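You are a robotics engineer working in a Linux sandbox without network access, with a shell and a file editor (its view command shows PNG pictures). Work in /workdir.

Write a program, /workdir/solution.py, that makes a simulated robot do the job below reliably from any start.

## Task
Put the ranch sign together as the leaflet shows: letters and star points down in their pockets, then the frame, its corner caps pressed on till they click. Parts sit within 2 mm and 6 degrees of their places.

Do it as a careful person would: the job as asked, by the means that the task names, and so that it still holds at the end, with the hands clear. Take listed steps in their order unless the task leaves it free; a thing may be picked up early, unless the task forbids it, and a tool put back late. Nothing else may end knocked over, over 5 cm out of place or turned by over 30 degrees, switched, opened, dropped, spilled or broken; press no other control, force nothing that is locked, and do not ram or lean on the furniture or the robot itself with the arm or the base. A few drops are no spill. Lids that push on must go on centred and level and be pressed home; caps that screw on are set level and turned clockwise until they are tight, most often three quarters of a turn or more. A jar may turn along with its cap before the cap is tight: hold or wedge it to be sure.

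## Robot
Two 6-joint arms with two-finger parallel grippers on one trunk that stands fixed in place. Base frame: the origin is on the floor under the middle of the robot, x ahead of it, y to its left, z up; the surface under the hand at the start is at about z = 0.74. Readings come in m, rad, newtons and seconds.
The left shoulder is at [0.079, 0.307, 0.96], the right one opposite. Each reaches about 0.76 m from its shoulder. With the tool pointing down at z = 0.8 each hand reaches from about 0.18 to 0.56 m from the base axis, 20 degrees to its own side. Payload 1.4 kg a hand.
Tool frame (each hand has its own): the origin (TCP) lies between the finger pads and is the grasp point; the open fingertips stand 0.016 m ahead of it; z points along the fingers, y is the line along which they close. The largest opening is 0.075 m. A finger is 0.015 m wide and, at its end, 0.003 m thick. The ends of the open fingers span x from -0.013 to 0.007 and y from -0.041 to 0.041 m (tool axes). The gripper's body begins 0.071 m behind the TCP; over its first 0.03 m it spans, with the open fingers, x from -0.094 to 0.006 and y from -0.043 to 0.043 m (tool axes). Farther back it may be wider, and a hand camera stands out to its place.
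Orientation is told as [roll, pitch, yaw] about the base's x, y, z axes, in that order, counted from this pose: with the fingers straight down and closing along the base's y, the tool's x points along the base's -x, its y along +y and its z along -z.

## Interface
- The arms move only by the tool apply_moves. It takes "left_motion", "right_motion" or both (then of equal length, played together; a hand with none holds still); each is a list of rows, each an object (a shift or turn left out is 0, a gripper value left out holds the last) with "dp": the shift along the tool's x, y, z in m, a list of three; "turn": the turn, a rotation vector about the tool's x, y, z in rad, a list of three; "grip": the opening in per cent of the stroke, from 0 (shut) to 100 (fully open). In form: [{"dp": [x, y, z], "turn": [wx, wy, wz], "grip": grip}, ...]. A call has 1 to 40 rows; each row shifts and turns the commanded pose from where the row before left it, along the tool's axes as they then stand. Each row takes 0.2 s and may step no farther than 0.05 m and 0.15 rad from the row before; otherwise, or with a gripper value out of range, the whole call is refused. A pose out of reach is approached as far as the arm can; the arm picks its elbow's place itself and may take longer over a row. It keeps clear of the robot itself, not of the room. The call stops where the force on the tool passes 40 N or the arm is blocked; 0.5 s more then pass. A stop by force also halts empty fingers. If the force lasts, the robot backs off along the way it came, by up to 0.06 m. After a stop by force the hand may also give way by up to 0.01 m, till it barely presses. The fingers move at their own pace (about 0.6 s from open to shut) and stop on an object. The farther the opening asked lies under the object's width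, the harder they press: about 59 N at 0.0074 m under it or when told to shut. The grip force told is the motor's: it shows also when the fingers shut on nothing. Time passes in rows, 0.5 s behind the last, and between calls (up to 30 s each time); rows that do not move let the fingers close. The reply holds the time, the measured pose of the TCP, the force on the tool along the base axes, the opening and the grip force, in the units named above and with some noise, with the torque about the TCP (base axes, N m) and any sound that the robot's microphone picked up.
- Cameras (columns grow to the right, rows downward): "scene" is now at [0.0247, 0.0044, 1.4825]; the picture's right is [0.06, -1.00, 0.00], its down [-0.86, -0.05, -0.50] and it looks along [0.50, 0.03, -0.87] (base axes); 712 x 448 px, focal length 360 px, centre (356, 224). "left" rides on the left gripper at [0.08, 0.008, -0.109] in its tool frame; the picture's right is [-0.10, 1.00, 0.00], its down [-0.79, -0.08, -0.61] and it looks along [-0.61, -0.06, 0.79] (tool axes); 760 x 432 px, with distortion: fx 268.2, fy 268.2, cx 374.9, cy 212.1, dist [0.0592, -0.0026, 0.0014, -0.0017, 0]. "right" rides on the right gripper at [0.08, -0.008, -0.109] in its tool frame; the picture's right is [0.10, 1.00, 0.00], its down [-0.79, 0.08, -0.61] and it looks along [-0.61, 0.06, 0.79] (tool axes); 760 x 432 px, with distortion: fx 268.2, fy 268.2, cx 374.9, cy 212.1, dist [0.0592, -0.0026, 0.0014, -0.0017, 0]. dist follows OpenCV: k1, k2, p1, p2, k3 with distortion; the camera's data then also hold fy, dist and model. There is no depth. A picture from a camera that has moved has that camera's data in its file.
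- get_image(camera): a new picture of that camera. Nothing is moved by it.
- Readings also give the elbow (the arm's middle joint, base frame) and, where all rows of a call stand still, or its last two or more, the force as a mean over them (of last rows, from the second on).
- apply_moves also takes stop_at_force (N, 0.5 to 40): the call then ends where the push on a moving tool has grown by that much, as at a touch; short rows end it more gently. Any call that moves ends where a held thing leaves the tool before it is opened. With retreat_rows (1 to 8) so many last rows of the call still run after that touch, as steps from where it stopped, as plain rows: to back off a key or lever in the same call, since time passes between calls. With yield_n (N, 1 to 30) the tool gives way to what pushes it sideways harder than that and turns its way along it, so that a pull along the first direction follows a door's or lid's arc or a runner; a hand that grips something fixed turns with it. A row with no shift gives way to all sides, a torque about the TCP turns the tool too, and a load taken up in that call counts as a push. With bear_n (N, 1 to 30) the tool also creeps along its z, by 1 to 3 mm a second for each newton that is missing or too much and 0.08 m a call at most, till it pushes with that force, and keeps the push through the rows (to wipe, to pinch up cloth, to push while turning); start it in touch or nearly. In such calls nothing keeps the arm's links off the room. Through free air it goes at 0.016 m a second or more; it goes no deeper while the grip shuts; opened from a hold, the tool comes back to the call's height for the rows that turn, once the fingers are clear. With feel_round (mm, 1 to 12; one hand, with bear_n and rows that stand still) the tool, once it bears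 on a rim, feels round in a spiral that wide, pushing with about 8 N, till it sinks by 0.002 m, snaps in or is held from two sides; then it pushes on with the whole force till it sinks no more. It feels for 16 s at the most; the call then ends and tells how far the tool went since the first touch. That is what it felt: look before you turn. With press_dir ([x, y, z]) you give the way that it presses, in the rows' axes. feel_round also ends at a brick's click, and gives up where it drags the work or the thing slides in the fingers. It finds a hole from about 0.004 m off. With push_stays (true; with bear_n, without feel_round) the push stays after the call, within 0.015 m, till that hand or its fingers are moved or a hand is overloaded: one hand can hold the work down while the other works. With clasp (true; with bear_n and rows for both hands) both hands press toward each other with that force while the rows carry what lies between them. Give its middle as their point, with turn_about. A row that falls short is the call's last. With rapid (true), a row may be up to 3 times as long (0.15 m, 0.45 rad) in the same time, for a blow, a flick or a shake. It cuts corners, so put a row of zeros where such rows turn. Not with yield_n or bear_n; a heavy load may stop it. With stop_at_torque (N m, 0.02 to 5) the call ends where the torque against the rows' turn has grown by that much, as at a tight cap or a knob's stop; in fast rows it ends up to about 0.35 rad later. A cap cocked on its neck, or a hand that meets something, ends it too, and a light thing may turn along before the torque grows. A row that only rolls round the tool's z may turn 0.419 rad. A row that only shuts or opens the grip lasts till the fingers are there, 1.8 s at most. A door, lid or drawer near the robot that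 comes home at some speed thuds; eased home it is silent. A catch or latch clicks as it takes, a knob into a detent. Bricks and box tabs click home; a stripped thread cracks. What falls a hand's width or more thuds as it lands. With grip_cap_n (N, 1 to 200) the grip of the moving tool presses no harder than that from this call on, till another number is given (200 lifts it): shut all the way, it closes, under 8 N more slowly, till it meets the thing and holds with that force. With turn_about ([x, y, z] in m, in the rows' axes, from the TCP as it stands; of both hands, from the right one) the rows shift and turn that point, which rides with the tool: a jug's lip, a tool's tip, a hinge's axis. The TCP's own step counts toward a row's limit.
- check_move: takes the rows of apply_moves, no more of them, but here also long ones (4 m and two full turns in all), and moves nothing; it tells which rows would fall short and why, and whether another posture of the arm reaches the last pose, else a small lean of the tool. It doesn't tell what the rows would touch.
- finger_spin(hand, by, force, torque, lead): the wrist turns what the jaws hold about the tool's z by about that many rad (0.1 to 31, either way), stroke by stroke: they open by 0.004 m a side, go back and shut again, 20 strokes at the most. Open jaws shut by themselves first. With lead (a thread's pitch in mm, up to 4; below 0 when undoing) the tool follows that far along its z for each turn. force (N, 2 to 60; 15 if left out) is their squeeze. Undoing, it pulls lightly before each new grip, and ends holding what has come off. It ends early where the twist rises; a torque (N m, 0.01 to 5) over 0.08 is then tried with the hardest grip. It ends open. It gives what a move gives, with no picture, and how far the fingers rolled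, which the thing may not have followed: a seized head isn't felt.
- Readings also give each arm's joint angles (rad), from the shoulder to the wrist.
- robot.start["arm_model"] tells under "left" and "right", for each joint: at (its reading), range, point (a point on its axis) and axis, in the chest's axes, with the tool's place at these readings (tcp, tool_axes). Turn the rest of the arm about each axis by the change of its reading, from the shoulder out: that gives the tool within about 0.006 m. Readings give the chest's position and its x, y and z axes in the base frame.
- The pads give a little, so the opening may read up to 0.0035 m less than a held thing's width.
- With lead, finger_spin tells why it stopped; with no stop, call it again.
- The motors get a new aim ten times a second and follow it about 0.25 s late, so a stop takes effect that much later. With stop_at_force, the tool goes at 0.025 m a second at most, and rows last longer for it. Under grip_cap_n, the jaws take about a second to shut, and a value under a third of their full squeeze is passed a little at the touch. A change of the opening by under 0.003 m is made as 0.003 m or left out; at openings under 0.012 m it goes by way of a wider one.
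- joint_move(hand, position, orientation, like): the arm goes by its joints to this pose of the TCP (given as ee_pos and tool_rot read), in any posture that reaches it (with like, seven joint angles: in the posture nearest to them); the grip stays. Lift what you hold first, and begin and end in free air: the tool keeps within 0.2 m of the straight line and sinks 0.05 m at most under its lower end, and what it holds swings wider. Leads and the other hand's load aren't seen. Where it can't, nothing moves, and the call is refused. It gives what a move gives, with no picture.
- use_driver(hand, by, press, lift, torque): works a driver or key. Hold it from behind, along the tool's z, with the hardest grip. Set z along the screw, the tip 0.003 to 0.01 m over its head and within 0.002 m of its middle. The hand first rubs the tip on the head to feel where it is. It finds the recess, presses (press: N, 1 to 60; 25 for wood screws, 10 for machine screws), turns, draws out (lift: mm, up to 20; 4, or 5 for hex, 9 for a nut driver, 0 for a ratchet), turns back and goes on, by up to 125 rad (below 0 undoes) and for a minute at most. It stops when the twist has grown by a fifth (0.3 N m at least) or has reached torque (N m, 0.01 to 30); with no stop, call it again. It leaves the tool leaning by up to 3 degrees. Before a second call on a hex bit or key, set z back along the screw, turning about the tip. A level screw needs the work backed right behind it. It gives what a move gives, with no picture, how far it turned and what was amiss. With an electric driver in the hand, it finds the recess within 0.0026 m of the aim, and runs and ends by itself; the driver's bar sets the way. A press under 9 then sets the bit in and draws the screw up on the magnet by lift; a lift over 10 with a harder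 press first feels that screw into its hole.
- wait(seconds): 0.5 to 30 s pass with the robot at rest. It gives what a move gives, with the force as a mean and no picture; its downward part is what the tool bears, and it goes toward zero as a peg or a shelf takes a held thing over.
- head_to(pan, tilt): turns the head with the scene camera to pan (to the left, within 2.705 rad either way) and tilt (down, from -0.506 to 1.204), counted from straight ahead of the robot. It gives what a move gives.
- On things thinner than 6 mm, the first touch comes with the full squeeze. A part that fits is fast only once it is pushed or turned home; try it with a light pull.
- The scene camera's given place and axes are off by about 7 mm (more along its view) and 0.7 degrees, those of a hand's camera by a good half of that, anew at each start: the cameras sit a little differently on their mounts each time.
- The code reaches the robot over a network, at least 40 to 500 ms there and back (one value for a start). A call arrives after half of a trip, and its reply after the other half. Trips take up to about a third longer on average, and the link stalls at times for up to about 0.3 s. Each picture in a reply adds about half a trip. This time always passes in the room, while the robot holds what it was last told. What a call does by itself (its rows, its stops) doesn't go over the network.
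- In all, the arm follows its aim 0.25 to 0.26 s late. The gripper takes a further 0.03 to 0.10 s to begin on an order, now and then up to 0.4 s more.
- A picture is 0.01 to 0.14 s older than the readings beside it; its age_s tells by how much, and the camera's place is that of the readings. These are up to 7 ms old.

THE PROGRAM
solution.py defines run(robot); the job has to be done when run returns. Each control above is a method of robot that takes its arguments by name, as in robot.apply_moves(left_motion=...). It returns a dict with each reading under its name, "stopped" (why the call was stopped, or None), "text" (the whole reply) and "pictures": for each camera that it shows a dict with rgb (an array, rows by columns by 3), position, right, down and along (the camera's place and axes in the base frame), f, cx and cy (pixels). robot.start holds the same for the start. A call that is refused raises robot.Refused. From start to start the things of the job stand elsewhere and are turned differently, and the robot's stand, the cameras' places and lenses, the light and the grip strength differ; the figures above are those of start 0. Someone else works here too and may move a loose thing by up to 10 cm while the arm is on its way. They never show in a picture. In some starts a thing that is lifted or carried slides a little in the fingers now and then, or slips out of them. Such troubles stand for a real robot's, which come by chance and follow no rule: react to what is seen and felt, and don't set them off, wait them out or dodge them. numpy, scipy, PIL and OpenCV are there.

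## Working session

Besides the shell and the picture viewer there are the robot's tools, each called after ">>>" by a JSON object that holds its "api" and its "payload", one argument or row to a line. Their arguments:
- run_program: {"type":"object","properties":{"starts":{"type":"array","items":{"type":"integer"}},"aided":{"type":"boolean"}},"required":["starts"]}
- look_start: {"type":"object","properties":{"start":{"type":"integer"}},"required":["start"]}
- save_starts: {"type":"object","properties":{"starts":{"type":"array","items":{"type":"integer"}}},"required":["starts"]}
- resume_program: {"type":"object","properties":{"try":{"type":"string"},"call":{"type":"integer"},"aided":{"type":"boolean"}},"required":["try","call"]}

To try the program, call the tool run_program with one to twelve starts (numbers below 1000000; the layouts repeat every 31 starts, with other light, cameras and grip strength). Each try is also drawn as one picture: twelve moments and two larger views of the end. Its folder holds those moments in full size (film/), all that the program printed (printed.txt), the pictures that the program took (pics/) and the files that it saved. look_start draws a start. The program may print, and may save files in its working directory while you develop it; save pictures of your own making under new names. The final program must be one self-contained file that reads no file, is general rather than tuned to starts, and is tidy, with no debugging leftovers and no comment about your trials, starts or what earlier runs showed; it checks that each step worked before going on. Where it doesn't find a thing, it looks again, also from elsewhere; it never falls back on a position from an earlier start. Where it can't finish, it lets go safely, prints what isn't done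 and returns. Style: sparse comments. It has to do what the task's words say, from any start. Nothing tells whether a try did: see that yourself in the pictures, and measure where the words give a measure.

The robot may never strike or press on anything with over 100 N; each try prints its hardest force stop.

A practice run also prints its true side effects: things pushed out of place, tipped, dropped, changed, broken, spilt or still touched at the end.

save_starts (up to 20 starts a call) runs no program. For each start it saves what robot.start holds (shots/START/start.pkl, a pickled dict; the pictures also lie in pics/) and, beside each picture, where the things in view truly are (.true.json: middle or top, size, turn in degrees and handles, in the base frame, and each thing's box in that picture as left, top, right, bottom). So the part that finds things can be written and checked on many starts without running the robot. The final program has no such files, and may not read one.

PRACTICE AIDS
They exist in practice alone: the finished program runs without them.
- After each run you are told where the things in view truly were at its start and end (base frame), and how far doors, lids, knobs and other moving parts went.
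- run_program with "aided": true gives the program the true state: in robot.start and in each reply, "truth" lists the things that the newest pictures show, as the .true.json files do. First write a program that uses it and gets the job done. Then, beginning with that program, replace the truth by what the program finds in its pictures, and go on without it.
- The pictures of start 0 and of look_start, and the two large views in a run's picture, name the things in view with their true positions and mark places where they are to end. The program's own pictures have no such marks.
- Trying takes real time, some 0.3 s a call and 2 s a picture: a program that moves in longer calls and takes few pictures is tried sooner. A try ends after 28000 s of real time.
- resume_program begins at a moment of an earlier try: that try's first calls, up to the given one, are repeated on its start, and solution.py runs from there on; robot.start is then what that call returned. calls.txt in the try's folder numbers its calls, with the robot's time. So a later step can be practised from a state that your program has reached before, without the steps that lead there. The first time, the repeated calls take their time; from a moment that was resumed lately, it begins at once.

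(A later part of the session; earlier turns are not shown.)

```bash
cd /workdir; cat src/h_plan.py
```

```text
# ---------------------------------------------------------------- grasps

PAD = np.array([(6.3, 15.5), (-4.5, 15.5), (-17.5, 1.6), (-52, -41), (6.3, -41)])
LEANS = (-30, -15, 0, 10, 20, 28, 35, 41, 46)
RISE = 0.045


def hand_points():
    """Points on the hand (tool axes), and the way each goes as the jaws open."""
    points = []
    for z in (15.5, 12, 8, 4, 0, -6, -16, -30, -45, -60):
        back = np.interp(-z, -PAD[1:4, 1], PAD[1:4, 0])
        thick = np.interp(-z, (-15.5, 12, 54), (2.8, 7.4, 25))
        points += [(x, way * thick, z, way) for x in np.linspace(back, 6.3, 6 if z > -10 else 4) for way in (-1, 1)]
        points += [(x, 0, z, way) for x in (back, 6.3) for way in (-1, 1)]
    points += [(x, y, z, 0) for x in (-94, -45, 6) for y in (-50, 0, 50) for z in (-68, -120)]
    points += [(x, y, z, 0) for x in (66, 98) for y in (-24, 0, 24) for z in (-102, -130)]
    points += [(35, y, -125, 0) for y in (-15, 15)] + [(x, y, -185, 0) for x, y in circle(48, -44, 0, 6)]
    points = np.array(points, float)
    return points[:, :3] * MM, np.outer(points[:, 3], (0, 0.5, 0))


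HAND_POINTS, HAND_OPENS = hand_points()


class Grasp:
    """A way to hold a part: the tool's pose in the part's frame, from figures in mm and degrees."""

    def __init__(self, x, y, heading, width, cost, tip, top, lean):
        self.lean, self.width, self.cost = lean * DEG, width * MM, cost + (lean / (45 if lean > 0 else 30)) ** 2
        ahead, _, up = apply(tool((0, 0, 0), 0, self.lean), np.insert(PAD, 1, 0, 1)).T
        low = up.min()
        cut = [ahead[k - 1] + (ahead[k] - ahead[k - 1]) * (h - up[k - 1]) / (up[k] - up[k - 1])
               for h in [low + 0.55 * (top - tip)] for k in range(len(up)) if (up[k] > h) != (up[k - 1] > h)]
        self.pinch = np.array([x, y, (tip + top) / 2]) * MM
        self.T = flat(x * MM, y * MM, tip * MM, heading * DEG) @ tool((-np.mean(cut) * MM, 0, -low * MM), 0, self.lean)

    def squeezed(self, seen):
        """The part's pose in the tool's frame once the pads have centred it and turned it square."""
        ideal = inv(self.T)
        point, turn = apply(seen, self.pinch), to_vec(seen @ self.T)[4]
        point[1] = apply(ideal, self.pinch)[1]
        return pose(ry(turn) @ ideal[:3, :3], point) @ shift(*-self.pinch)


def grasp_table(pinches, tip, top, turns=(0, 180)):
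    return [Grasp(x, y, heading + turn, width, cost, tip - 2.5 * (lean > 38), top, lean)
            for x, y, heading, width, cost in pinches for turn in turns for lean in LEANS]


UPRIGHTS = [(0, 0, 90, 40, 0), (14.5, 0, 0, 52, 0.6), (-14.5, 0, 0, 52, 0.6)]
GRASPS = {kind: grasp_table(pinches, 7.5, 18) for kind, pinches in zip(LETTER_KINDS, (
    [(-1, 10, 90, 38, 0.2), (-14.5, 0, 0, 52, 0.6)],
    [(-s * 1.9, -19.8, 90 + s * 15.1, 40.5, 0.3) for s in (-1, 1)],
    UPRIGHTS, [(0, 13, 90, 40, 0.4), (0, -13, 90, 40, 0.4), (0, 0, 0, 52, 0)], UPRIGHTS))}
GRASPS[STAR] = grasp_table([(-s * 1.35, -4, 90 + s * 17.4, 20.8, 0) for s in (-1, 1)], 8, 17.5)
GRASPS[SHORT] = grasp_table([(-65, 0, 0, 22, 0), (-40, 0, 0, 22, 0.5)], 6, 16, [0])
GRASPS[LONG] = grasp_table([(-110, 0, 0, 22, 0), (-85, 0, 0, 22, 0.5)], 6, 16, [0])
GRASPS[CAP] = grasp_table([(0, 0, 0, 19.8, 0)], 5.5, 12, [0])


class Entry:
    """A way into a pocket: tilted, one corner first, which then slides against its walls (mm and degrees).

    The part rises from that corner steeply in the direction across, and gently in the direction along.
    """

    def __init__(self, corner, across, along, steep=10, off=3.5):
        self.point, self.across, self.along = (np.array([*v, 0.0]) for v in (np.array(corner) * MM, across, along))
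        slope = (steep * self.across + 4 * self.along) * DEG
        self.tilt, self.off = np.array([slope[1], -slope[0], 0]), off * MM
        self.hover, self.cost = self.pose(1, 1, 14, 1), 0
        self.stations = np.array([self.pose(1, 1, -1, 1), np.eye(4)])

    def pose(self, across, along, height, tilt, yaw=0.0):
        """The part's pose in its place's frame; height is the corner's, above the board's face."""
        spot = self.point + self.off * (across * self.across + along * self.along) + (0, 0, (POCKET + height) * MM)
        return to_pose(np.r_[spot, tilt * self.tilt + (0, 0, yaw * DEG)]) @ shift(*-self.point)


class Threading:
    """A way onto a pin, for the hole whose mouth is at this point of the part (mm and degrees).

    The part comes down pitched, so that the pin's edge dips into the hole and stops it as it slides on.
    """

    def __init__(self, x, z, top, pitch, bank=0):
        self.point, self.top, self.pitch, self.bank = np.array([x, 0, z]) * MM, top * MM, pitch * DEG, bank * DEG
        self.depth, self.way = top - z if abs(bank) <= 5 else 5, np.sign(pitch)
        self.hover, self.cost = self.pose(-3.5, 0, 10, 1), abs(bank) / 4 + (abs(bank) > 5)
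        self.stations = np.array([self.pose(0, 0, 0, 1), self.pose(0, 0, -self.depth, 0)])

    def pose(self, x, y, height, tilt, yaw=0.0):
        """The part's pose in its place's frame; height is the mouth's, above the pin's top."""
        spot = (self.point[0] + self.way * x * MM, y * MM, self.top + height * MM)
        return pose(rz(yaw) @ ry(-tilt * self.pitch) @ rx(self.bank), spot) @ shift(*-self.point)


def corner_entries(x, y, signs=((-1, -1), (-1, 1), (1, -1), (1, 1))):
    return [Entry((a * x, b * y), (-a, 0), (0, -b)) for a, b in signs]


BANKS = (0, 3, -3, 5, -5, 9, -9, 13, -13, 17, -17)
ENTRIES = dict(zip(LETTER_KINDS, (
    corner_entries(20, 26, [(-1, -1), (-1, 1)]) + corner_entries(18, 19, [(1, 1)]),
    [Entry((a * x, -26 * b), (-0.966 * a, -0.26), (-0.26 * a * b, 0.966 * b))
     for a in (-1, 1) for x, b in ((21, 1), (7, -1))],
    corner_entries(20, 26, [(-1, -1), (1, 1)]), corner_entries(20, 18), corner_entries(20, 26))))
ENTRIES[STAR] = [Entry((0, -23.25), (0, 1), (0, 0), 12, 7)]
ENTRIES[SHORT] = [Threading(-103, 0, PIN_TOP, 8, bank) for bank in BANKS]
ENTRIES[LONG] = [Threading(-149, 8, PIN_TOP, 8, bank) for bank in BANKS]
ENTRIES[CAP] = [Threading(0, 0, PIN_TOP - 16, pitch) for pitch in (13, -13)]


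# ---------------------------------------------------------------- routes

def room(blocks, T, opening):
    """The hand's clearance at each of these tool poses; what isn't a fingertip is held to a wider berth."""
    X = (HAND_POINTS + HAND_OPENS * np.reshape(opening, (-1, 1, 1))) @ T[:, :3, :3].transpose(0, 2, 1)
    X = X + T[:, None, :3, 3]
    gap, low, high = X[..., 2] - TABLE_Z + 0.002, X.min(1) - 0.02, X.max(1) + 0.02
    for block in blocks:
        near = ((low < (*block.corners.max(0), block.top)) & (high > (*block.corners.min(0), 0))).all(1)
        gap[near] = np.minimum(gap[near], block.gap(X[near]))
    return (gap - 0.004 * (HAND_POINTS[:, 2] < -0.02)).min(1)


def crowding(gap):
    return np.where(gap < -0.001, np.inf, 2 * np.maximum(1 - gap / 0.004, 0) ** 2)


def strain(arm, T, spare=0.004):
    """What it costs the arm to work at these tool poses; infinite where it can't."""
    cost = 0
    for lift in (0, 0.03):
        q, slack = arm.body.rough(shift(z=lift) @ T)
        margin = np.minimum(q - JOINT_LOW, JOINT_HIGH - q).min(-1)
        cost = cost + np.where((slack < spare) | (margin < 0.05), np.inf,
                               np.maximum(1 - slack / 0.04, 0) ** 2 + np.maximum(1 - margin / 0.25, 0) ** 2)
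    return 0.75 * cost


def twins(kind, T):
    """The poses in which the part looks the same."""
    return np.array([T @ pose(rz(a)) for a in np.arange(0, 2 * np.pi - 1e-6, kind.period or 10 * DEG)])


def rim_of(kind):
    P = hull(kind.outline)
    return np.vstack([np.linspace(a, b, 2 + int(norm(b - a) / 0.012)) for a, b in zip(P, np.roll(P, 1, 0))])


class Move:
    """One carry of a part: to its place, by one of the entries, or (with no place) to a spot on the way."""

    def __init__(self, part, arm, grasp, start, end, place=None, entries=()):
        self.part, self.arm, self.grasp, self.start, self.end = part, arm, grasp, start, end
        self.place, self.entries = place, entries


class Planner:
    """Weighs all ways to bring a part to a place, directly or set down between for another grasp."""

    RELAY, YAWS = 1.5, 18

    def __init__(self, bench, arms, part, sour):
        self.bench, self.part, self.kind, self.blocks = bench, part, part.kind, bench.blocks(part)
        self.holds = [(arm, grasp) for arm in arms for grasp in GRASPS[part.kind]]
        self.arms, self.tools = arms, np.array([grasp.T for _, grasp in self.holds])
        self.widths = np.array([grasp.width for _, grasp in self.holds])
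        self.own = np.array([grasp.cost + sour[arm, grasp] for arm, grasp in self.holds])
        self.starts = twins(part.kind, part.T)
        self.taking = np.minimum(self.costs(self.starts, 0.008), self.costs(self.starts, 0.004) + 3)
        self.ends = [(place, T) for place in bench.open_places(part.kind)
                     for T in twins(part.kind, bench.goal(part.kind, place))]
        self.entering = self.entry_costs()
        self.placing = self.entering.min((1, 2))

    def costs(self, poses, spare=None):
        """The cost of each hold with the part at each pose; with spare, also of the room round the open hand."""
        T = poses.reshape(-1, 4, 4) @ self.tools[:, None]
        cost = np.vstack([strain(arm, half) for arm, half in zip(self.arms, np.split(T, len(self.arms)))])
        if spare is not None:
            h, k = np.nonzero(np.isfinite(cost))
            cost[h, k] += crowding(room(self.blocks, T[h, k], self.widths[h] + spare))
        return cost.reshape(-1, *poses.shape[:-2])

    def entry_costs(self):
        entries, placed = ENTRIES[self.kind], self.bench.placed(self.kind)
        poses = np.array([[T @ entry.stations for entry in entries] for _, T in self.ends])
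        cost = np.maximum(self.costs(poses[:, :, 0], 0), self.costs(poses[:, :, 1], 0.003))
        cost += np.array([entry.cost for entry in entries])
        cost += np.array([(grasp.lean / (32 * DEG)) ** 2 for _, grasp in self.holds])[:, None, None]
        if self.kind is STAR and placed:
            cost += np.array([2.0 * all((place + k) % 5 not in placed for k in (-1, 1)) for place, _ in self.ends])[:, None]
        return cost

    def spots(self):
        """Poses on bare table or board, and how unhandy each is."""
        B, cell = self.bench.board, 0.002
        free = np.zeros((500, 700), np.uint8)

        def cells(X):
            return np.round(outline_at(X, inv(B)) / cell + (350, 250)).astype(np.int32)

        def paint(corners, value):
            cv2.fillConvexPoly(free, cells(corners), value)

        for outline, value in ((TABLE, 1), (box(0.179, 0.133), 0), (box(0.160, 0.114), 1)):
            paint(outline_at(outline, B), value)
        for kind in LETTER_KINDS + [STAR]:
            for T in kind.places:
                paint(hull(outline_at(kind.outline, B @ T)), 0)
        for block in self.blocks[2:]:
            paint(block.corners, 0)
        paint(box(0.21, 1), 0)
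        free = cv2.distanceTransform(free, cv2.DIST_L2, 3) * cell
        grid = np.mgrid[-380:381:40, -180:141:40].reshape(2, -1).T * MM
        middles = [xy for xy in outline_at(grid, B) if free[tuple(cells(xy)[::-1])] > 0.025]
        poses = np.array([[flat(*xy, self.bench.floor(xy), yaw_of(B) + 2 * np.pi * k / self.YAWS)
                           for k in range(self.YAWS)] for xy in middles])
        at = cells(rim_of(self.kind) @ poses[..., :2, :2].swapaxes(-1, -2) + poses[..., None, :2, 3])
        gap = free[at[..., 1].clip(0, 499), at[..., 0].clip(0, 699)].min(-1)
        away = np.linalg.norm(poses[..., :2, 3] - B[:2, 3], axis=-1)
        return poses, np.where(gap < 0.012, np.inf, 2 * np.maximum(1 - gap / 0.028, 0) ** 2 + 2 * away)

    def refuge(self, arm, grasp):
        """The best spot to set the part down at with this hold, or None."""
        poses, unhandy = self.spots()
        cost = strain(arm, poses @ grasp.T) + unhandy
        poses, cost = poses[np.isfinite(cost)], cost[np.isfinite(cost)]
        if len(cost):
            cost += crowding(room(self.blocks, poses @ grasp.T, grasp.width + 0.008))
            if np.isfinite(cost.min()):
                return poses[cost.argmin()]

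    def relay(self):
        """The cheapest start of a route by way of one or two spots: (cost, hold, spot's pose)."""
        poses, unhandy = self.spots()
        cost = self.costs(poses) + unhandy / 2
        checked, copies = np.zeros(cost.shape, bool), round(2 * np.pi / self.kind.period) if self.kind.period else self.YAWS
        first = self.own + self.taking.min(1) + self.RELAY

        def onward(rest):
            best = (cost + (self.own + rest)[:, None, None]).min(0)
            return np.tile(best.reshape(len(poses), copies, -1).min(1), copies)

        for _ in range(30):
            twice = (cost + onward(self.placing)).min((1, 2)) + 2 * self.RELAY
            total = cost + onward(np.minimum(self.placing, twice)) + first[:, None, None]
            h, spot, yaw = np.unravel_index(total.argmin(), total.shape)
            if checked[h, spot, yaw] or not np.isfinite(total[h, spot, yaw]):
                break
            hs, yaws = np.nonzero(np.isfinite(cost[:, spot]))
            cost[hs, spot, yaws] += crowding(room(self.blocks, poses[spot, yaws] @ self.tools[hs], self.widths[hs] + 0.008))
            checked[:, spot] = True
        return total[h, spot, yaw] if checked[h, spot, yaw] else np.inf, h, poses[spot, yaw]

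    def best(self):
        if not np.isfinite(self.taking.min() + self.placing.min()):
            return None
        direct = self.own + self.taking.min(1) + self.placing
        h = direct.argmin()
        self.total = direct[h]  #DEV
        if direct[h] > (self.own + self.taking.min(1)).min() + (self.own + self.placing).min() + self.RELAY + 0.3:
            cost, hold, spot = self.relay()
            if cost < direct[h]:
                self.total = cost  #DEV
                return Move(self.part, *self.holds[hold], self.starts[self.taking[hold].argmin()], spot)
        if not np.isfinite(direct[h]):
            return None
        k = self.entering[h].min(1).argmin()
        costs = self.entering[h, k]
        entries = [ENTRIES[self.kind][e] for e in np.argsort(costs) if costs[e] < costs.min() + 0.6]
        place, end = self.ends[k]
        return Move(self.part, *self.holds[h], self.starts[self.taking[h].argmin()], end, place, entries)


class Drag:
    """A stroke that draws a part along, with the side of a shut fingertip laid over its far edge."""

    LENGTH = 0.05

    def __init__(self, part, arm, heading, lean, side):
        kind, out = part.kind, rz(heading)[:, 0]
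        hub = apply(part.T, (0, -0.006 * (kind is STAR), kind.height - 0.003))
        steps = np.arange(0, kind.radius + 0.004, MM)
        strip = apply(inv(part.T), hub + steps[:, None, None] * out + np.outer((-0.004, 0, 0.004), rz(heading)[:, 1]))
        edge = steps[(Block(kind.outline, 0).beside(strip) < 0).any(1)].max()
        self.part, self.arm, self.out, self.point = part, arm, out, np.array([0.9, 2.8 * side, 15.5]) * MM
        tip = hub + out * {STAR: 0.012, CAP: 0.011}.get(kind, edge + 0.005)
        self.T = tool(tip, heading + side * np.pi / 2, 0, -side * lean) @ shift(*-self.point)
        self.stroke, self.cost = shift(*-self.LENGTH * out), (lean / (35 * DEG)) ** 2


def best_drag(bench, arms, part):
    """The stroke that best brings a part within reach and into the open, or None."""
    blocks, ways = bench.blocks(part), []
    rim, table = np.insert(rim_of(part.kind), 2, 0.002, 1), Block(outline_at(TABLE, bench.board), 0)
    along = np.linspace(0, 1, 5)
    for arm in arms:
        for heading in np.arange(0, 360, 10) * DEG:
            path = np.array([shift(*-s * Drag.LENGTH * rz(heading)[:, 0]) for s in along])
            X = np.array([apply(T @ part.T, rim) for T in path])
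            gaps = np.min([block.gap(X).min(1) for block in blocks if block.top > part.T[2, 3]], 0)
            if gaps.min() < min(gaps[0], 0.002) - MM or table.beside(X[-1]).max() > -0.01:
                continue
            far = norm((path[-1] @ part.T)[:2, 3] - arm.body.shoulder[:2])
            cost = 3 * max(1 - gaps[-1] / 0.025, 0) ** 2 + 100 * max(far - 0.5, 0)
            for lean in np.array([30, 40, 47, 52, 56, 60, 63, 66]) * DEG:
                for side in (-1, 1):
                    drag = Drag(part, arm, heading, lean, side)
                    effort = strain(arm, path @ drag.T, 0.001).max()
                    if np.isfinite(effort):
                        ways.append((cost + effort + drag.cost + crowding(room(blocks, path @ drag.T, 0).min()), drag))
    cost, drag = min(ways, key=lambda way: way[0], default=(np.inf, None))
    return drag if np.isfinite(cost) else None


def viewpoint(bench, arms, busy, point, used):
    """An arm and a tool pose from which its camera looks aslant at a point, not from the sides used before."""
    ways, blocks = [], bench.blocks()
    for arm in arms:
        way = point - arm.body.shoulder
        for turn in (0, 0.8, -0.8):
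            for lean in (0, 20, 35, 45):
                T = tool(point, np.arctan2(way[1], way[0]) + turn, lean * DEG) @ shift(0.02, 0, -0.075)
                cost = strain(arm, T) + crowding(room(blocks, T[None], STROKE)[0] - 0.01)
                cost += abs(turn) + abs(lean - 20) / 30 + 3 * (arm is not busy)
                ways.append((cost + 4 * any(norm(to_vec(inv(T) @ U)[3:]) < 0.6 for U in used), arm, T))
    return min(ways, key=lambda way: way[0])[1:]
```

```bash
cd /workdir; cat src/e_arm.py src/f_bench.py
```

```text
# ---------------------------------------------------------------- arms

DOWN = np.diag([-1.0, 1, -1])
UPPER, FORE, BEND, WRIST = 0.264, np.hypot(0.245, 0.06), np.arctan2(0.06, 0.245), 0.074
GRIP = np.array([0.044, 0, 0.1663])
JOINT_LOW = np.array([-1.9, -1.5, 0.0, -1.53, -1.53, -2.05])
JOINT_HIGH = np.array([1.9, 2.05, 2.75, 1.53, 1.53, 2.05])
STROKE, CEILING = 0.075, 0.795


def tool(p, heading=0.0, lean=0.0, bank=0.0):
    return pose(rz(heading) @ rx(bank) @ ry(-lean) @ DOWN, p)


def forward(q):
    """The tool's pose seen from the shoulder, and gravity's torque on each joint."""
    a, s, e, w, v, r = q
    pitch = np.pi - s - e - w
    elbow = UPPER * np.sin(s)
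    wrist = elbow + FORE * np.sin(s + e - BEND)
    hub = np.array([0.02 + wrist + WRIST * np.sin(pitch), 0,
                    UPPER * np.cos(s) + FORE * np.cos(s + e - BEND) - WRIST * np.cos(pitch)])
    link = ry(-pitch)
    R = link @ rx(v) @ DOWN @ rz(r)
    arm = R @ (0.009, 0, 0.056)
    hand, twist = hub[0] - 0.02 + arm[0], np.array([-arm[1], arm[0], 0])
    load = 9.8 * np.array([0, 0.65 * elbow + 0.55 * (elbow + wrist) + 1.3 * hand,
                           0.55 * (wrist - elbow) + 1.3 * (hand - elbow), 1.3 * (hand - wrist),
                           1.3 * twist @ link[:, 0], 1.3 * twist @ R[:, 2]])
    return pose(rz(a) @ R, rz(a) @ (hub + R @ GRIP)), load


def backward(T):
    """Joint angles for tool poses seen from the shoulder, and how much reach is left (m)."""
    R = T[..., :3, :3]
    x, y, z = np.moveaxis(T[..., :3, 3] - R @ GRIP, -1, 0)
    a = np.arctan2(y, x)
    c, s = np.cos(a)[..., None], np.sin(a)[..., None]
    out, side = c * R[..., 0, :] + s * R[..., 1, :], c * R[..., 1, :] - s * R[..., 0, :]
    pitch = np.arctan2(out[..., 2], -R[..., 2, 2])
    x, z = np.hypot(x, y) - 0.02 - WRIST * np.sin(pitch), z + WRIST * np.cos(pitch)
    fold = np.arccos(np.clip((x * x + z * z - UPPER ** 2 - FORE ** 2) / (2 * UPPER * FORE), -1, 1))
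    lift = np.arctan2(x, z) - np.arctan2(FORE * np.sin(fold), UPPER + FORE * np.cos(fold))
    q = [a, lift, fold + BEND, np.pi - pitch - lift - fold - BEND, np.arcsin(side[..., 2].clip(-1, 1)),
         np.arctan2(side[..., 0], side[..., 1])]
    return np.stack(q, -1), UPPER + FORE - np.hypot(x, z)


class Trouble(Exception):
    """A step that went wrong."""


class Link:
    """The robot and its newest readings."""

    def __init__(self, robot):
        self.robot, self.now, self.clicked = robot, robot.start, False

    def call(self, name, **args):
        try:
            self.now = getattr(self.robot, name)(**args)
        except self.robot.Refused as refusal:
            raise Trouble(refusal) from None
        self.clicked |= any(word in str(self.now.get("heard")) for word in ("snap", "click"))
        return self.now

    def picture(self, camera):
        return View(self.robot.get_image(camera=camera)["pictures"][camera])


class Body:
    """Where an arm truly is, given its joint readings: a Kalman filter fed by the hand's camera.

    The state holds joint offsets, joint flex, the shoulder's place, the lens's place on the hand,
    a remainder that holds only near the present posture, and the place of the part to be taken.
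    """

    FLEX = np.array([0, 0.0005, 0.001, 0.008, 0.008, 0.008])
    REST = spread(0.7, 0.7, 0.7, 0.2, 0.2, 0.2)
    NOISE = spread(0.12, 0.12, 0.12, 0.04, 0.04, 0.04)

    def __init__(self, sign):
        self.shoulder, self.lens = np.array([0.06, 0.3 * sign, 0.96]), lens_place(sign)
        self.z = np.r_[np.zeros(6), self.FLEX, np.zeros(18)]
        self.P = np.diag(np.r_[np.full(6, 0.03), 0.7 * self.FLEX + 1e-6, 0.012, 0.012, 0.001,
                               spread(2.3, 2.3, 4.5, 0.25, 0.25, 0.25), self.REST, np.ones(3)] ** 2)
        self.q, self.spot = np.zeros(6), np.eye(4)

    def hand(self, q, z=None):
        z = self.z if z is None else z
        T = forward(q + z[:6] + z[6:12] * forward(q)[1])[0]
        T[:3, 3] += self.shoulder + z[12:15]
        return T @ to_pose(z[21:27])

    def mount(self, z=None):
        return self.lens @ to_pose((self.z if z is None else z)[15:21])

    def camera(self, z=None):
        return self.hand(self.q, z) @ self.mount(z)

    def mark(self, T, sigma):
        self.spot, self.z[27:], self.P[27:], self.P[:, 27:] = T, 0, 0, 0
        self.P[27:, 27:] = np.diag(sigma[[0, 1, 5]] ** 2)

    def marked(self, z=None):
        x, y, yaw = (self.z if z is None else z)[27:]
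        return self.spot @ flat(x, y, 0, yaw)

    def rough(self, T):
        """Readings and spare reach for any number of true tool poses."""
        q, slack = backward(shift(*-(self.shoulder + self.z[12:15])) @ T @ inv(to_pose(self.z[21:27])))
        return q - self.z[:6], slack

    def readings(self, T):
        q = aim = self.rough(T)[0]
        for _ in range(2):
            q = aim - self.z[6:12] * forward(q)[1]
        return q

    def arrive(self, q):
        keep = np.exp(-norm(q - self.q) / 0.8)
        fade = np.r_[np.ones(21), np.full(6, keep), np.ones(3)]
        self.q, self.z, self.P = q, self.z * fade, self.P * np.outer(fade, fade)
        self.P[21:27, 21:27] += np.diag((1 - keep ** 2) * self.REST ** 2 + self.NOISE ** 2)

    def slopes(self, seen):
        """How the pose that seen(state) gives changes with the state."""
        back = inv(seen(self.z))
        return np.array([to_vec(back @ seen(self.z + d)) for d in 1e-5 * np.eye(len(self.z))]).T / 1e-5

    def doubt(self, seen):
        J = self.slopes(seen)
        return J @ self.P @ J.T

    def learn(self, seen, found, noise):
        before = self.z
        for _ in range(3):
            J = self.slopes(seen)
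            gain = self.P @ J.T @ np.linalg.inv(J @ self.P @ J.T + noise)
            miss = to_vec(inv(seen(self.z)) @ found)
            self.z = before + gain @ (miss + J @ (self.z - before))
            if norm(miss) < 0.01:
                break
        self.P = self.P - gain @ J @ self.P
        self.P = (self.P + self.P.T) / 2


class Arm:
    """Moves one arm between true poses. The motors' aim leads each joint by its friction and its load."""

    FRICTION = np.array([4.3, 3, 1.5, 3, 5.5, 5.5]) * 0.001
    DRAG = np.array([0, 1.42, 1.35, 4.7, 0, 0]) * 0.001
    SAG = np.array([0, -0.2, -0.55, -1.2, 0, 0]) * 0.001
    STIFFNESS = np.array([80.0, 80, 80, 10, 10, 10])

    def __init__(self, link, side):
        self.link, self.side, self.sign = link, side, 1 if side == "left" else -1
        self.body, self.held, self.grasp, self.taken = Body(self.sign), None, None, None
        self.take_readings()
        self.rest()

    def rest(self):
        self.aim = self.goal = self.body.q
        self.told, self.play, self.load, self.trim = forward(self.aim)[0], np.zeros(6), np.zeros(6), 0.0

    def reading(self, name):
        return self.link.now[self.side + "_" + name]

    def take_readings(self):
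        R = Rotation.from_euler("xyz", self.reading("tool_rot")).as_matrix() @ DOWN
        self.body.arrive(backward(pose(R, self.reading("ee_pos") - self.body.shoulder))[0])
        self.width = self.reading("gripper_width")

    @property
    def at(self):
        return self.body.hand(self.body.q)

    def picture(self):
        view = self.link.picture(self.side)
        self.body.arrive(backward(shift(*-self.body.shoulder) @ view.told @ inv(self.body.lens))[0])
        return view

    def send(self, aims, opening=None, **options):
        """Plays joint aims, a row each."""
        rows = []
        for aim in aims:
            A, B = self.told, forward(aim)[0]
            step = to_vec(inv(A) @ B)
            n = int(max(norm(step[:3]) / 0.049, norm(step[3:]) / 0.148)) + 1
            for k in range(1, n + 1):
                step = to_vec(inv(self.told) @ between(A, B, k / n)).round(4)
                rows.append({"dp": step[:3].tolist(), "turn": step[3:].tolist()})
                self.told = self.told @ to_pose(step)
            self.aim = aim
        if opening is not None:
            rows[0]["grip"] = float(np.clip(100 * opening / STROKE, 0, 100))
        for k in range(0, len(rows), 40):
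            stopped = self.link.call("apply_moves", **{self.side + "_motion": rows[k:k + 40]}, **options)["stopped"]
            self.take_readings()
            if stopped:
                self.rest()
                raise Trouble(stopped)

    def follow(self, path, loads=None, opening=None, trim=0.0, **options):
        """Goes through these joint readings, with these torques to spare for what the hand pushes on."""
        aims = []
        for q, load in zip(path, np.zeros((len(path), 6)) if loads is None else loads):
            self.play, self.goal, self.load = np.clip(self.play + (q - self.goal) / 0.001, -1, 1), q, load
            weight = forward(q)[1]
            friction = self.FRICTION + self.DRAG * np.abs(weight - load)
            aims.append(q + trim + self.SAG * weight + self.play * friction + load / self.STIFFNESS)
        self.trim = trim
        self.send(aims + aims[-1:], opening, **options)

    def line(self, A, B, pace):
        """Readings along a straight line, slowing toward its end."""
        w = to_vec(inv(A) @ B)
        n = int(np.ceil(max(norm(w[:3]) / pace, norm(w[3:]) / 0.13, 1e-6)))
        parts = list(np.arange(1, n + 1) / n)
        if norm(w[:3]) > 0.008:
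            parts[-1:] = [1 - 0.35 / n, 1]
        return [self.body.readings(between(A, B, s)) for s in parts]

    def go(self, T, pace=0.015, **options):
        self.follow(self.line(self.at, T, pace), **options)

    def settle(self, T):
        """Takes out what the joints have come to rest short of T, or beyond it."""
        trim, self.goal = self.trim + self.goal - self.body.q, self.body.q
        self.follow([self.body.readings(T)], trim=trim)

    def land(self, T, point):
        """Brings this point of the tool to where it is at the pose T, and tells how far off it stays."""
        for k in range(4):
            miss = apply(self.at, point) - apply(T, point)
            note('miss', (miss * 1e3).round(1), end=' ')  #DEV
            if k == 3 or norm(miss) < 0.002:
                return norm(miss)
            if miss[2] > 0.005:
                self.go(shift(z=miss[2] + 0.004) @ T)
                self.settle(shift(z=miss[2] + 0.004) @ T)
                self.go(T)
            else:
                self.settle(T)

    def work(self, steps, **options):
        """Plays steps of (rows, the tool's pose, a force to push with, the point of the tool that pushes)."""
        path, loads, last, before = [], [], self.body.hand(self.goal), self.load
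        for rows, T, force, point in steps:
            q = self.body.readings(T)
            moves = np.array([apply(self.body.hand(q + d), point) for d in 1e-5 * np.eye(6)])
            load = (moves - apply(self.body.hand(q), point)) @ force / 1e-5
            for s in np.arange(1, rows + 1) / rows:
                path.append(self.body.readings(between(last, T, s)))
                loads.append(before + s * (load - before))
            last, before = T, load
        self.follow(path, loads, **options)

    def jump(self, T):
        """Goes by the robot's own joint move, which also sets its commanded pose anew."""
        aim = self.body.readings(T)
        told = forward(aim)[0]
        self.link.call("joint_move", hand=self.side, position=(told[:3, 3] + self.body.shoulder).tolist(),
                       orientation=Rotation.from_matrix(told[:3, :3] @ DOWN).as_euler("xyz").tolist())
        self.take_readings()
        self.rest()
        self.aim, self.goal, self.told = aim, aim, told

    def grip(self, opening, force=200):
        self.send([self.aim], opening, grip_cap_n=force)

    def travel(self, T, blocks, opening=None):
        """Rises, swings over by the joints and round what stands tall, and comes down at T."""
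        body, here = self.body, self.at
        points = HAND_POINTS + HAND_OPENS * max(self.width, opening or 0)
        if self.held:
            points = np.vstack([points, apply(self.grasp, self.held.shape.V)])

        def lifted(A):
            return shift(z=max(0.0, CEILING - apply(A, points)[:, 2].min())) @ A

        def swing(stops):
            poses = [stops[0]]
            for A, B in zip(stops, stops[1:]):
                a, b = body.readings(A), body.readings(B)
                n = int(np.ceil(max(norm(A[:3, 3] - B[:3, 3]) / 0.04, np.abs(b - a).max() / 0.12,
                                    norm(to_vec(inv(A) @ B)[3:]) / 0.13, 1)))
                poses += [lifted(body.hand(a + (b - a) * s)) for s in np.arange(1, n + 1) / n]
            X = np.array([apply(A, points) for A in poses])
            gaps = np.min([block.gap(X).min(1) for block in blocks if block.top > CEILING], 0)
            steps = np.arange(len(poses))
            wanted = np.minimum(np.minimum(gaps[0] + 0.004 * steps, gaps[-1] + 0.004 * steps[::-1]), 0.025)
            return 1000 * max((wanted - gaps).max() - 0.002, 0), poses

        start, end, rng = lifted(here), lifted(T), np.random.default_rng(0)
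        tight, poses = swing([start, end])
        a, b = body.readings(start), body.readings(end)
        for k in range(80):
            if not tight and (k == 0 or k > 20):
                break
            via = body.hand(a + (b - a) * np.repeat(rng.random(2), 3))
            via = lifted(shift(*rng.uniform((-0.15, -0.1, 0), (0.08, 0.1, 0.06))) @ via)
            if np.isfinite(strain(self, via)):
                tight, poses = min((tight, poses), swing([start, via, end]), key=lambda way: 3 * way[0] + len(way[1]))
        if k: note('(via', k, round(tight, 1), ')', end=' ')  #DEV
        path = self.line(here, start, 0.025) if start[2, 3] > here[2, 3] + MM else []
        path += [body.readings(A) for A in poses[1:-1] + [between(poses[-2], end, 0.65), end]]
        if end[2, 3] > T[2, 3] + MM:
            path += self.line(end, T, 0.02)
        self.follow(path, None, opening)
        if norm((self.at - T)[:3, 3]) > 0.015:
            note('(resync', mmdeg(inv(T) @ self.at), ')')  #DEV
            self.jump(T)


# ---------------------------------------------------------------- what lies where

class Part:
    def __init__(self, kind, T):
        self.kind, self.T, self.shown, self.place = kind, T, T, None

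    @property
    def shape(self):
        return self.kind.shape if self.place is None else self.kind.sunk


def hull(points):
    return points[cv2.convexHull(np.float32(points), returnPoints=False)[:, 0]]


def outline_at(outline, T):
    return outline @ T[:2, :2].T + T[:2, 3]


class Block:
    """A convex obstacle with upright sides, under a level top and perhaps a slope (normal, offset)."""

    def __init__(self, corners, top, slope=None, give=0.0):
        P = self.corners = hull(np.array(corners, float))
        n = (np.roll(P, -1, 0) - P)[:, ::-1] * (1, -1)
        self.normals = n / np.linalg.norm(n, axis=1, keepdims=True)
        self.offsets, self.top, self.slope = (self.normals * P).sum(1) - give, top, slope

    def beside(self, X):
        return (X[..., :2] @ self.normals.T - self.offsets).max(-1)

    def gap(self, X):
        gap = np.maximum(self.beside(X), X[..., 2] - self.top)
        return gap if self.slope is None else np.maximum(gap, X @ self.slope[0] - self.slope[1])


def level(T, z=None):
    return flat(T[0, 3], T[1, 3], T[2, 3] if z is None else z, yaw_of(T))


class Bench:
    """The board and the parts, in a frame that the board defines and that is close to the base frame."""

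    def __init__(self, board):
        self.board, self.parts, self.others, self.leaflet = board, [], [], None

    def goal(self, kind, place):
        return self.board @ kind.places[place]

    def placed(self, kind):
        return {p.place: p for p in self.parts if p.kind is kind and p.place is not None}

    def loose(self, kinds=KINDS):
        return [p for p in self.parts if p.kind in kinds and p.place is None]

    def open_places(self, kind):
        return [k for k in range(len(kind.places)) if k not in self.placed(kind)]

    def lacking(self, kinds):
        return [kind for kind in kinds for _ in self.open_places(kind)]

    def floor(self, xy):
        u, v = np.abs(apply(inv(self.board), (xy[0], xy[1], 0))[:2])
        return FACE_Z if u < 0.160 and v < 0.114 else TABLE_Z

    def blocks(self, without=None):
        B = self.board
        blocks = [Block(outline_at(box(179, 133) * MM, B), FACE_Z - 0.008),
                  Block(outline_at(box(160, 114) * MM, B), FACE_Z - 0.001),
                  Block(box(0.165, 0.43), 0.895),
                  Block(outline_at(box(0.1, 1) + (0.76, 0), B), 2.0)]
        blocks += [Block(outline_at(circle(4, x, y, 8) * MM, B), FACE_Z + PIN_TOP * MM) for x, y in PINS]
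        blocks += [Block(outline_at(p.kind.outline, p.T), p.T[2, 3] + min(p.kind.height, 0.018),
                         give=0.002 * (p.place is not None)) for p in self.parts if p is not without]
        return blocks + self.others + [self.leaflet] * bool(self.leaflet)

    def scenery(self, camera, without=None):
        """Shapes in painting order as (shape, pose in the camera's frame, part); True stands for the board."""
        eye, back = camera[:3, 3], inv(camera)
        rank = {SHORT: 1, LONG: 2, CAP: 4}
        rows = [(-1, 0, BOARD, self.board, True)]
        rows += [(0 if p.place is None else rank.get(p.kind, 0), -norm(p.T[:3, 3] - eye), p.shape, p.T, p)
                 for p in self.parts if p is not without]
        for x, y in PINS:
            foot = 16 if int(y < 0) in self.placed(LONG) else 8 if int(x < 0) in self.placed(SHORT) else 0
            rows.append((3, 0, PIN[foot], self.board @ shift(x * MM, y * MM), True))
        return [(shape, back @ T, owner) for _, _, shape, T, owner in sorted(rows, key=lambda r: r[:2])]


class Sight:
    """A picture of a hand's camera, with all that is expected in it."""

    def __init__(self, bench, arm):
        self.bench, self.arm, self.body = bench, arm, arm.body
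        self.view = arm.picture()
        self.hand = [gripper_shape(outlines, arm.sign, arm.width) for outlines in (FINGERS, PALM)]
        keep_sight(self)  #DEV

    def expected(self, camera):
        arm, hand = self.arm, inv(self.body.mount())
        rows = self.bench.scenery(camera, arm.held) + [(self.hand[0], hand, arm)]
        if arm.held:
            rows.append((arm.held.shape, hand @ arm.grasp, arm.held))
        return [r for r in rows + [(self.hand[1], hand, arm)]
                if r[2] is arm or self.view.inside(self.view.project(apply(r[1], r[0].V)), -150).any()]

    def fit(self, owners, frame, cov, reaches, gap=2.0, camera=None):
        rows = self.expected(self.body.camera() if camera is None else camera)
        moving = [k for k, r in enumerate(rows) if any(r[2] is o for o in owners)]
        if not moving:
            return Fit(frame)
        return self.view.fit([r[:2] for r in rows], moving, frame, cov, reaches, gap)

    def own_hand(self):
        """Learns where the lens sits from the gripper's outline."""
        body, hand = self.body, inv(self.body.mount())
        fit = self.view.fit([(shape, hand) for shape in self.hand], [0, 1], np.eye(4),
                            spread(2.5, 2.5, 4, 0.3, 0.3, 0.3), (24, 10, 3, 2))
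        if fit.share > 0.5:
            seen = body.mount()
            noise = fit.cov + np.diag(spread(0.2, 0.2, 0.4, 0.06, 0.06, 0.06) ** 2)
            body.learn(lambda z: inv(body.mount(z)) @ seen, fit.T, noise)
        return fit.share > 0.5

    def board(self, tries=2):
        """Finds the board and learns from it where the arm is."""
        body, board = self.body, self.bench.board

        def seen(z):
            return inv(body.camera(z)) @ board

        cov = 2 * body.doubt(seen) + np.diag(spread(0.5, 0.5, 0.5, 0.1, 0.1, 0.1) ** 2)
        root, rng, best = np.linalg.cholesky(cov), np.random.default_rng(1), Fit(None)
        owners = [True] + [p for p in self.bench.parts if p.place is not None]
        unsure = np.sqrt(np.trace(cov[:3, :3])) > 0.008
        for k in range(tries):
            frame = seen(body.z) @ to_pose(0.6 * (k > 0) * root @ rng.standard_normal(6))
            reaches = (40, 20, 8, 3, 2) if unsure else (20, 8, 3, 2) if k else (8, 3, 2)
            fit = self.fit(owners, frame, cov * (1 + 3 * (k > 0)), reaches, 4.0, board @ inv(frame))
            if fit.share > best.share and fit.count > 80:
                best = fit
            if best.share > 0.55:
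                break
        before = body.hand(body.q)  #DEV
        found = best.share > 0.42 or best.share > 0.33 and best.count > 450
        if found:
            body.learn(seen, best.T, 2 * best.cov)
        note('b%.2f/%d' % (best.share, best.count), *(('d%.1f' % (1e3 * norm((body.hand(body.q) - before)[:3, 3])),) if best.count else ()), end=' ')  #DEV
        return found

    def lying(self, part):
        """Finds the marked part, and learns where it lies."""
        body = self.body

        def seen(z):
            return inv(body.camera(z)) @ body.marked(z)

        part.T, frame = body.marked(), seen(body.z)
        cov = 2 * body.doubt(seen) + np.diag(spread(0.7, 0.7, 0.7, 0.3, 0.3, 0.5 * bool(part.kind.period) + 0.01) ** 2)
        loose = 2 * np.sqrt(cov[:2, :2].trace() / 2 + cov[5, 5] * part.kind.radius ** 2 / 4)
        reach = int(np.clip(loose * self.view.f / max(frame[2, 3], 0.1), 8, 36))
        fit = self.fit([part], frame, cov, (reach, 8, 3, 2)[int(reach < 12):])
        if fit.share > 0.4:
            ray = inv(frame)[:3, 3]
            noise = 2 * fit.cov + np.diag(spread(0.3, 0.3, 0.3, 2, 2, 0.5) ** 2)
            noise[:3, :3] += np.outer(ray, ray) * 0.025 ** 2
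            body.learn(seen, fit.T, noise)
        note('p%.2f/%d' % (fit.share, fit.count), mmdeg(inv(part.T) @ body.marked())[[0, 1, 5]], end=' ')  #DEV
        part.T = body.marked()
        return fit.share > 0.4

    def in_hand(self):
        """Finds the held part between the pads, where it was taken or where it has slid to."""
        arm, mount = self.arm, self.body.mount()
        fits, arm.grasp = [], arm.taken
        for sigma, reaches in ((spread(1.5, 0.5, 1.5, 0.7, 2, 1), (8, 3, 2)), (spread(6, 1, 6, 2, 10, 3), (24, 8, 3, 2))):
            fits.append(self.fit([arm.held], inv(mount) @ arm.taken, carried(sigma, arm.taken), reaches))
            if fits[0].share > 0.65:
                break
        slid = fits[-1].share > fits[0].share + 0.1
        fit = fits[int(slid)]
        note('h' + '|'.join('%.2f' % f.share for f in fits), mmdeg(mount @ fit.T @ inv(arm.taken)), end=' ')  #DEV
        if fit.share > 0.25:
            arm.grasp = mount @ fit.T
            if slid:
                arm.taken = arm.grasp

    def rise(self, part):
        """How far the part's highest corner stands above its place, and the pose in which it shows."""
        kind, camera = part.kind, self.body.camera()
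        frame, half = inv(camera) @ part.T, np.abs(kind.outline).max(0)
        sigma = np.r_[0.0004, 0.0004, 0.003, np.minimum(0.003 / half[::-1], 0.07), 0.0004 / kind.radius]
        fit = self.fit([part], frame, sigma, (8, 3, 2))
        rise = apply(inv(frame) @ fit.T, np.insert(kind.outline, 2, 0, 1))[:, 2].max()
        note('s%.2f/%d rise %.1f' % (fit.share, fit.count, rise * 1e3), end=' ')  #DEV
        return (rise, camera @ fit.T) if fit.share > 0.35 else (np.inf, part.T)
```

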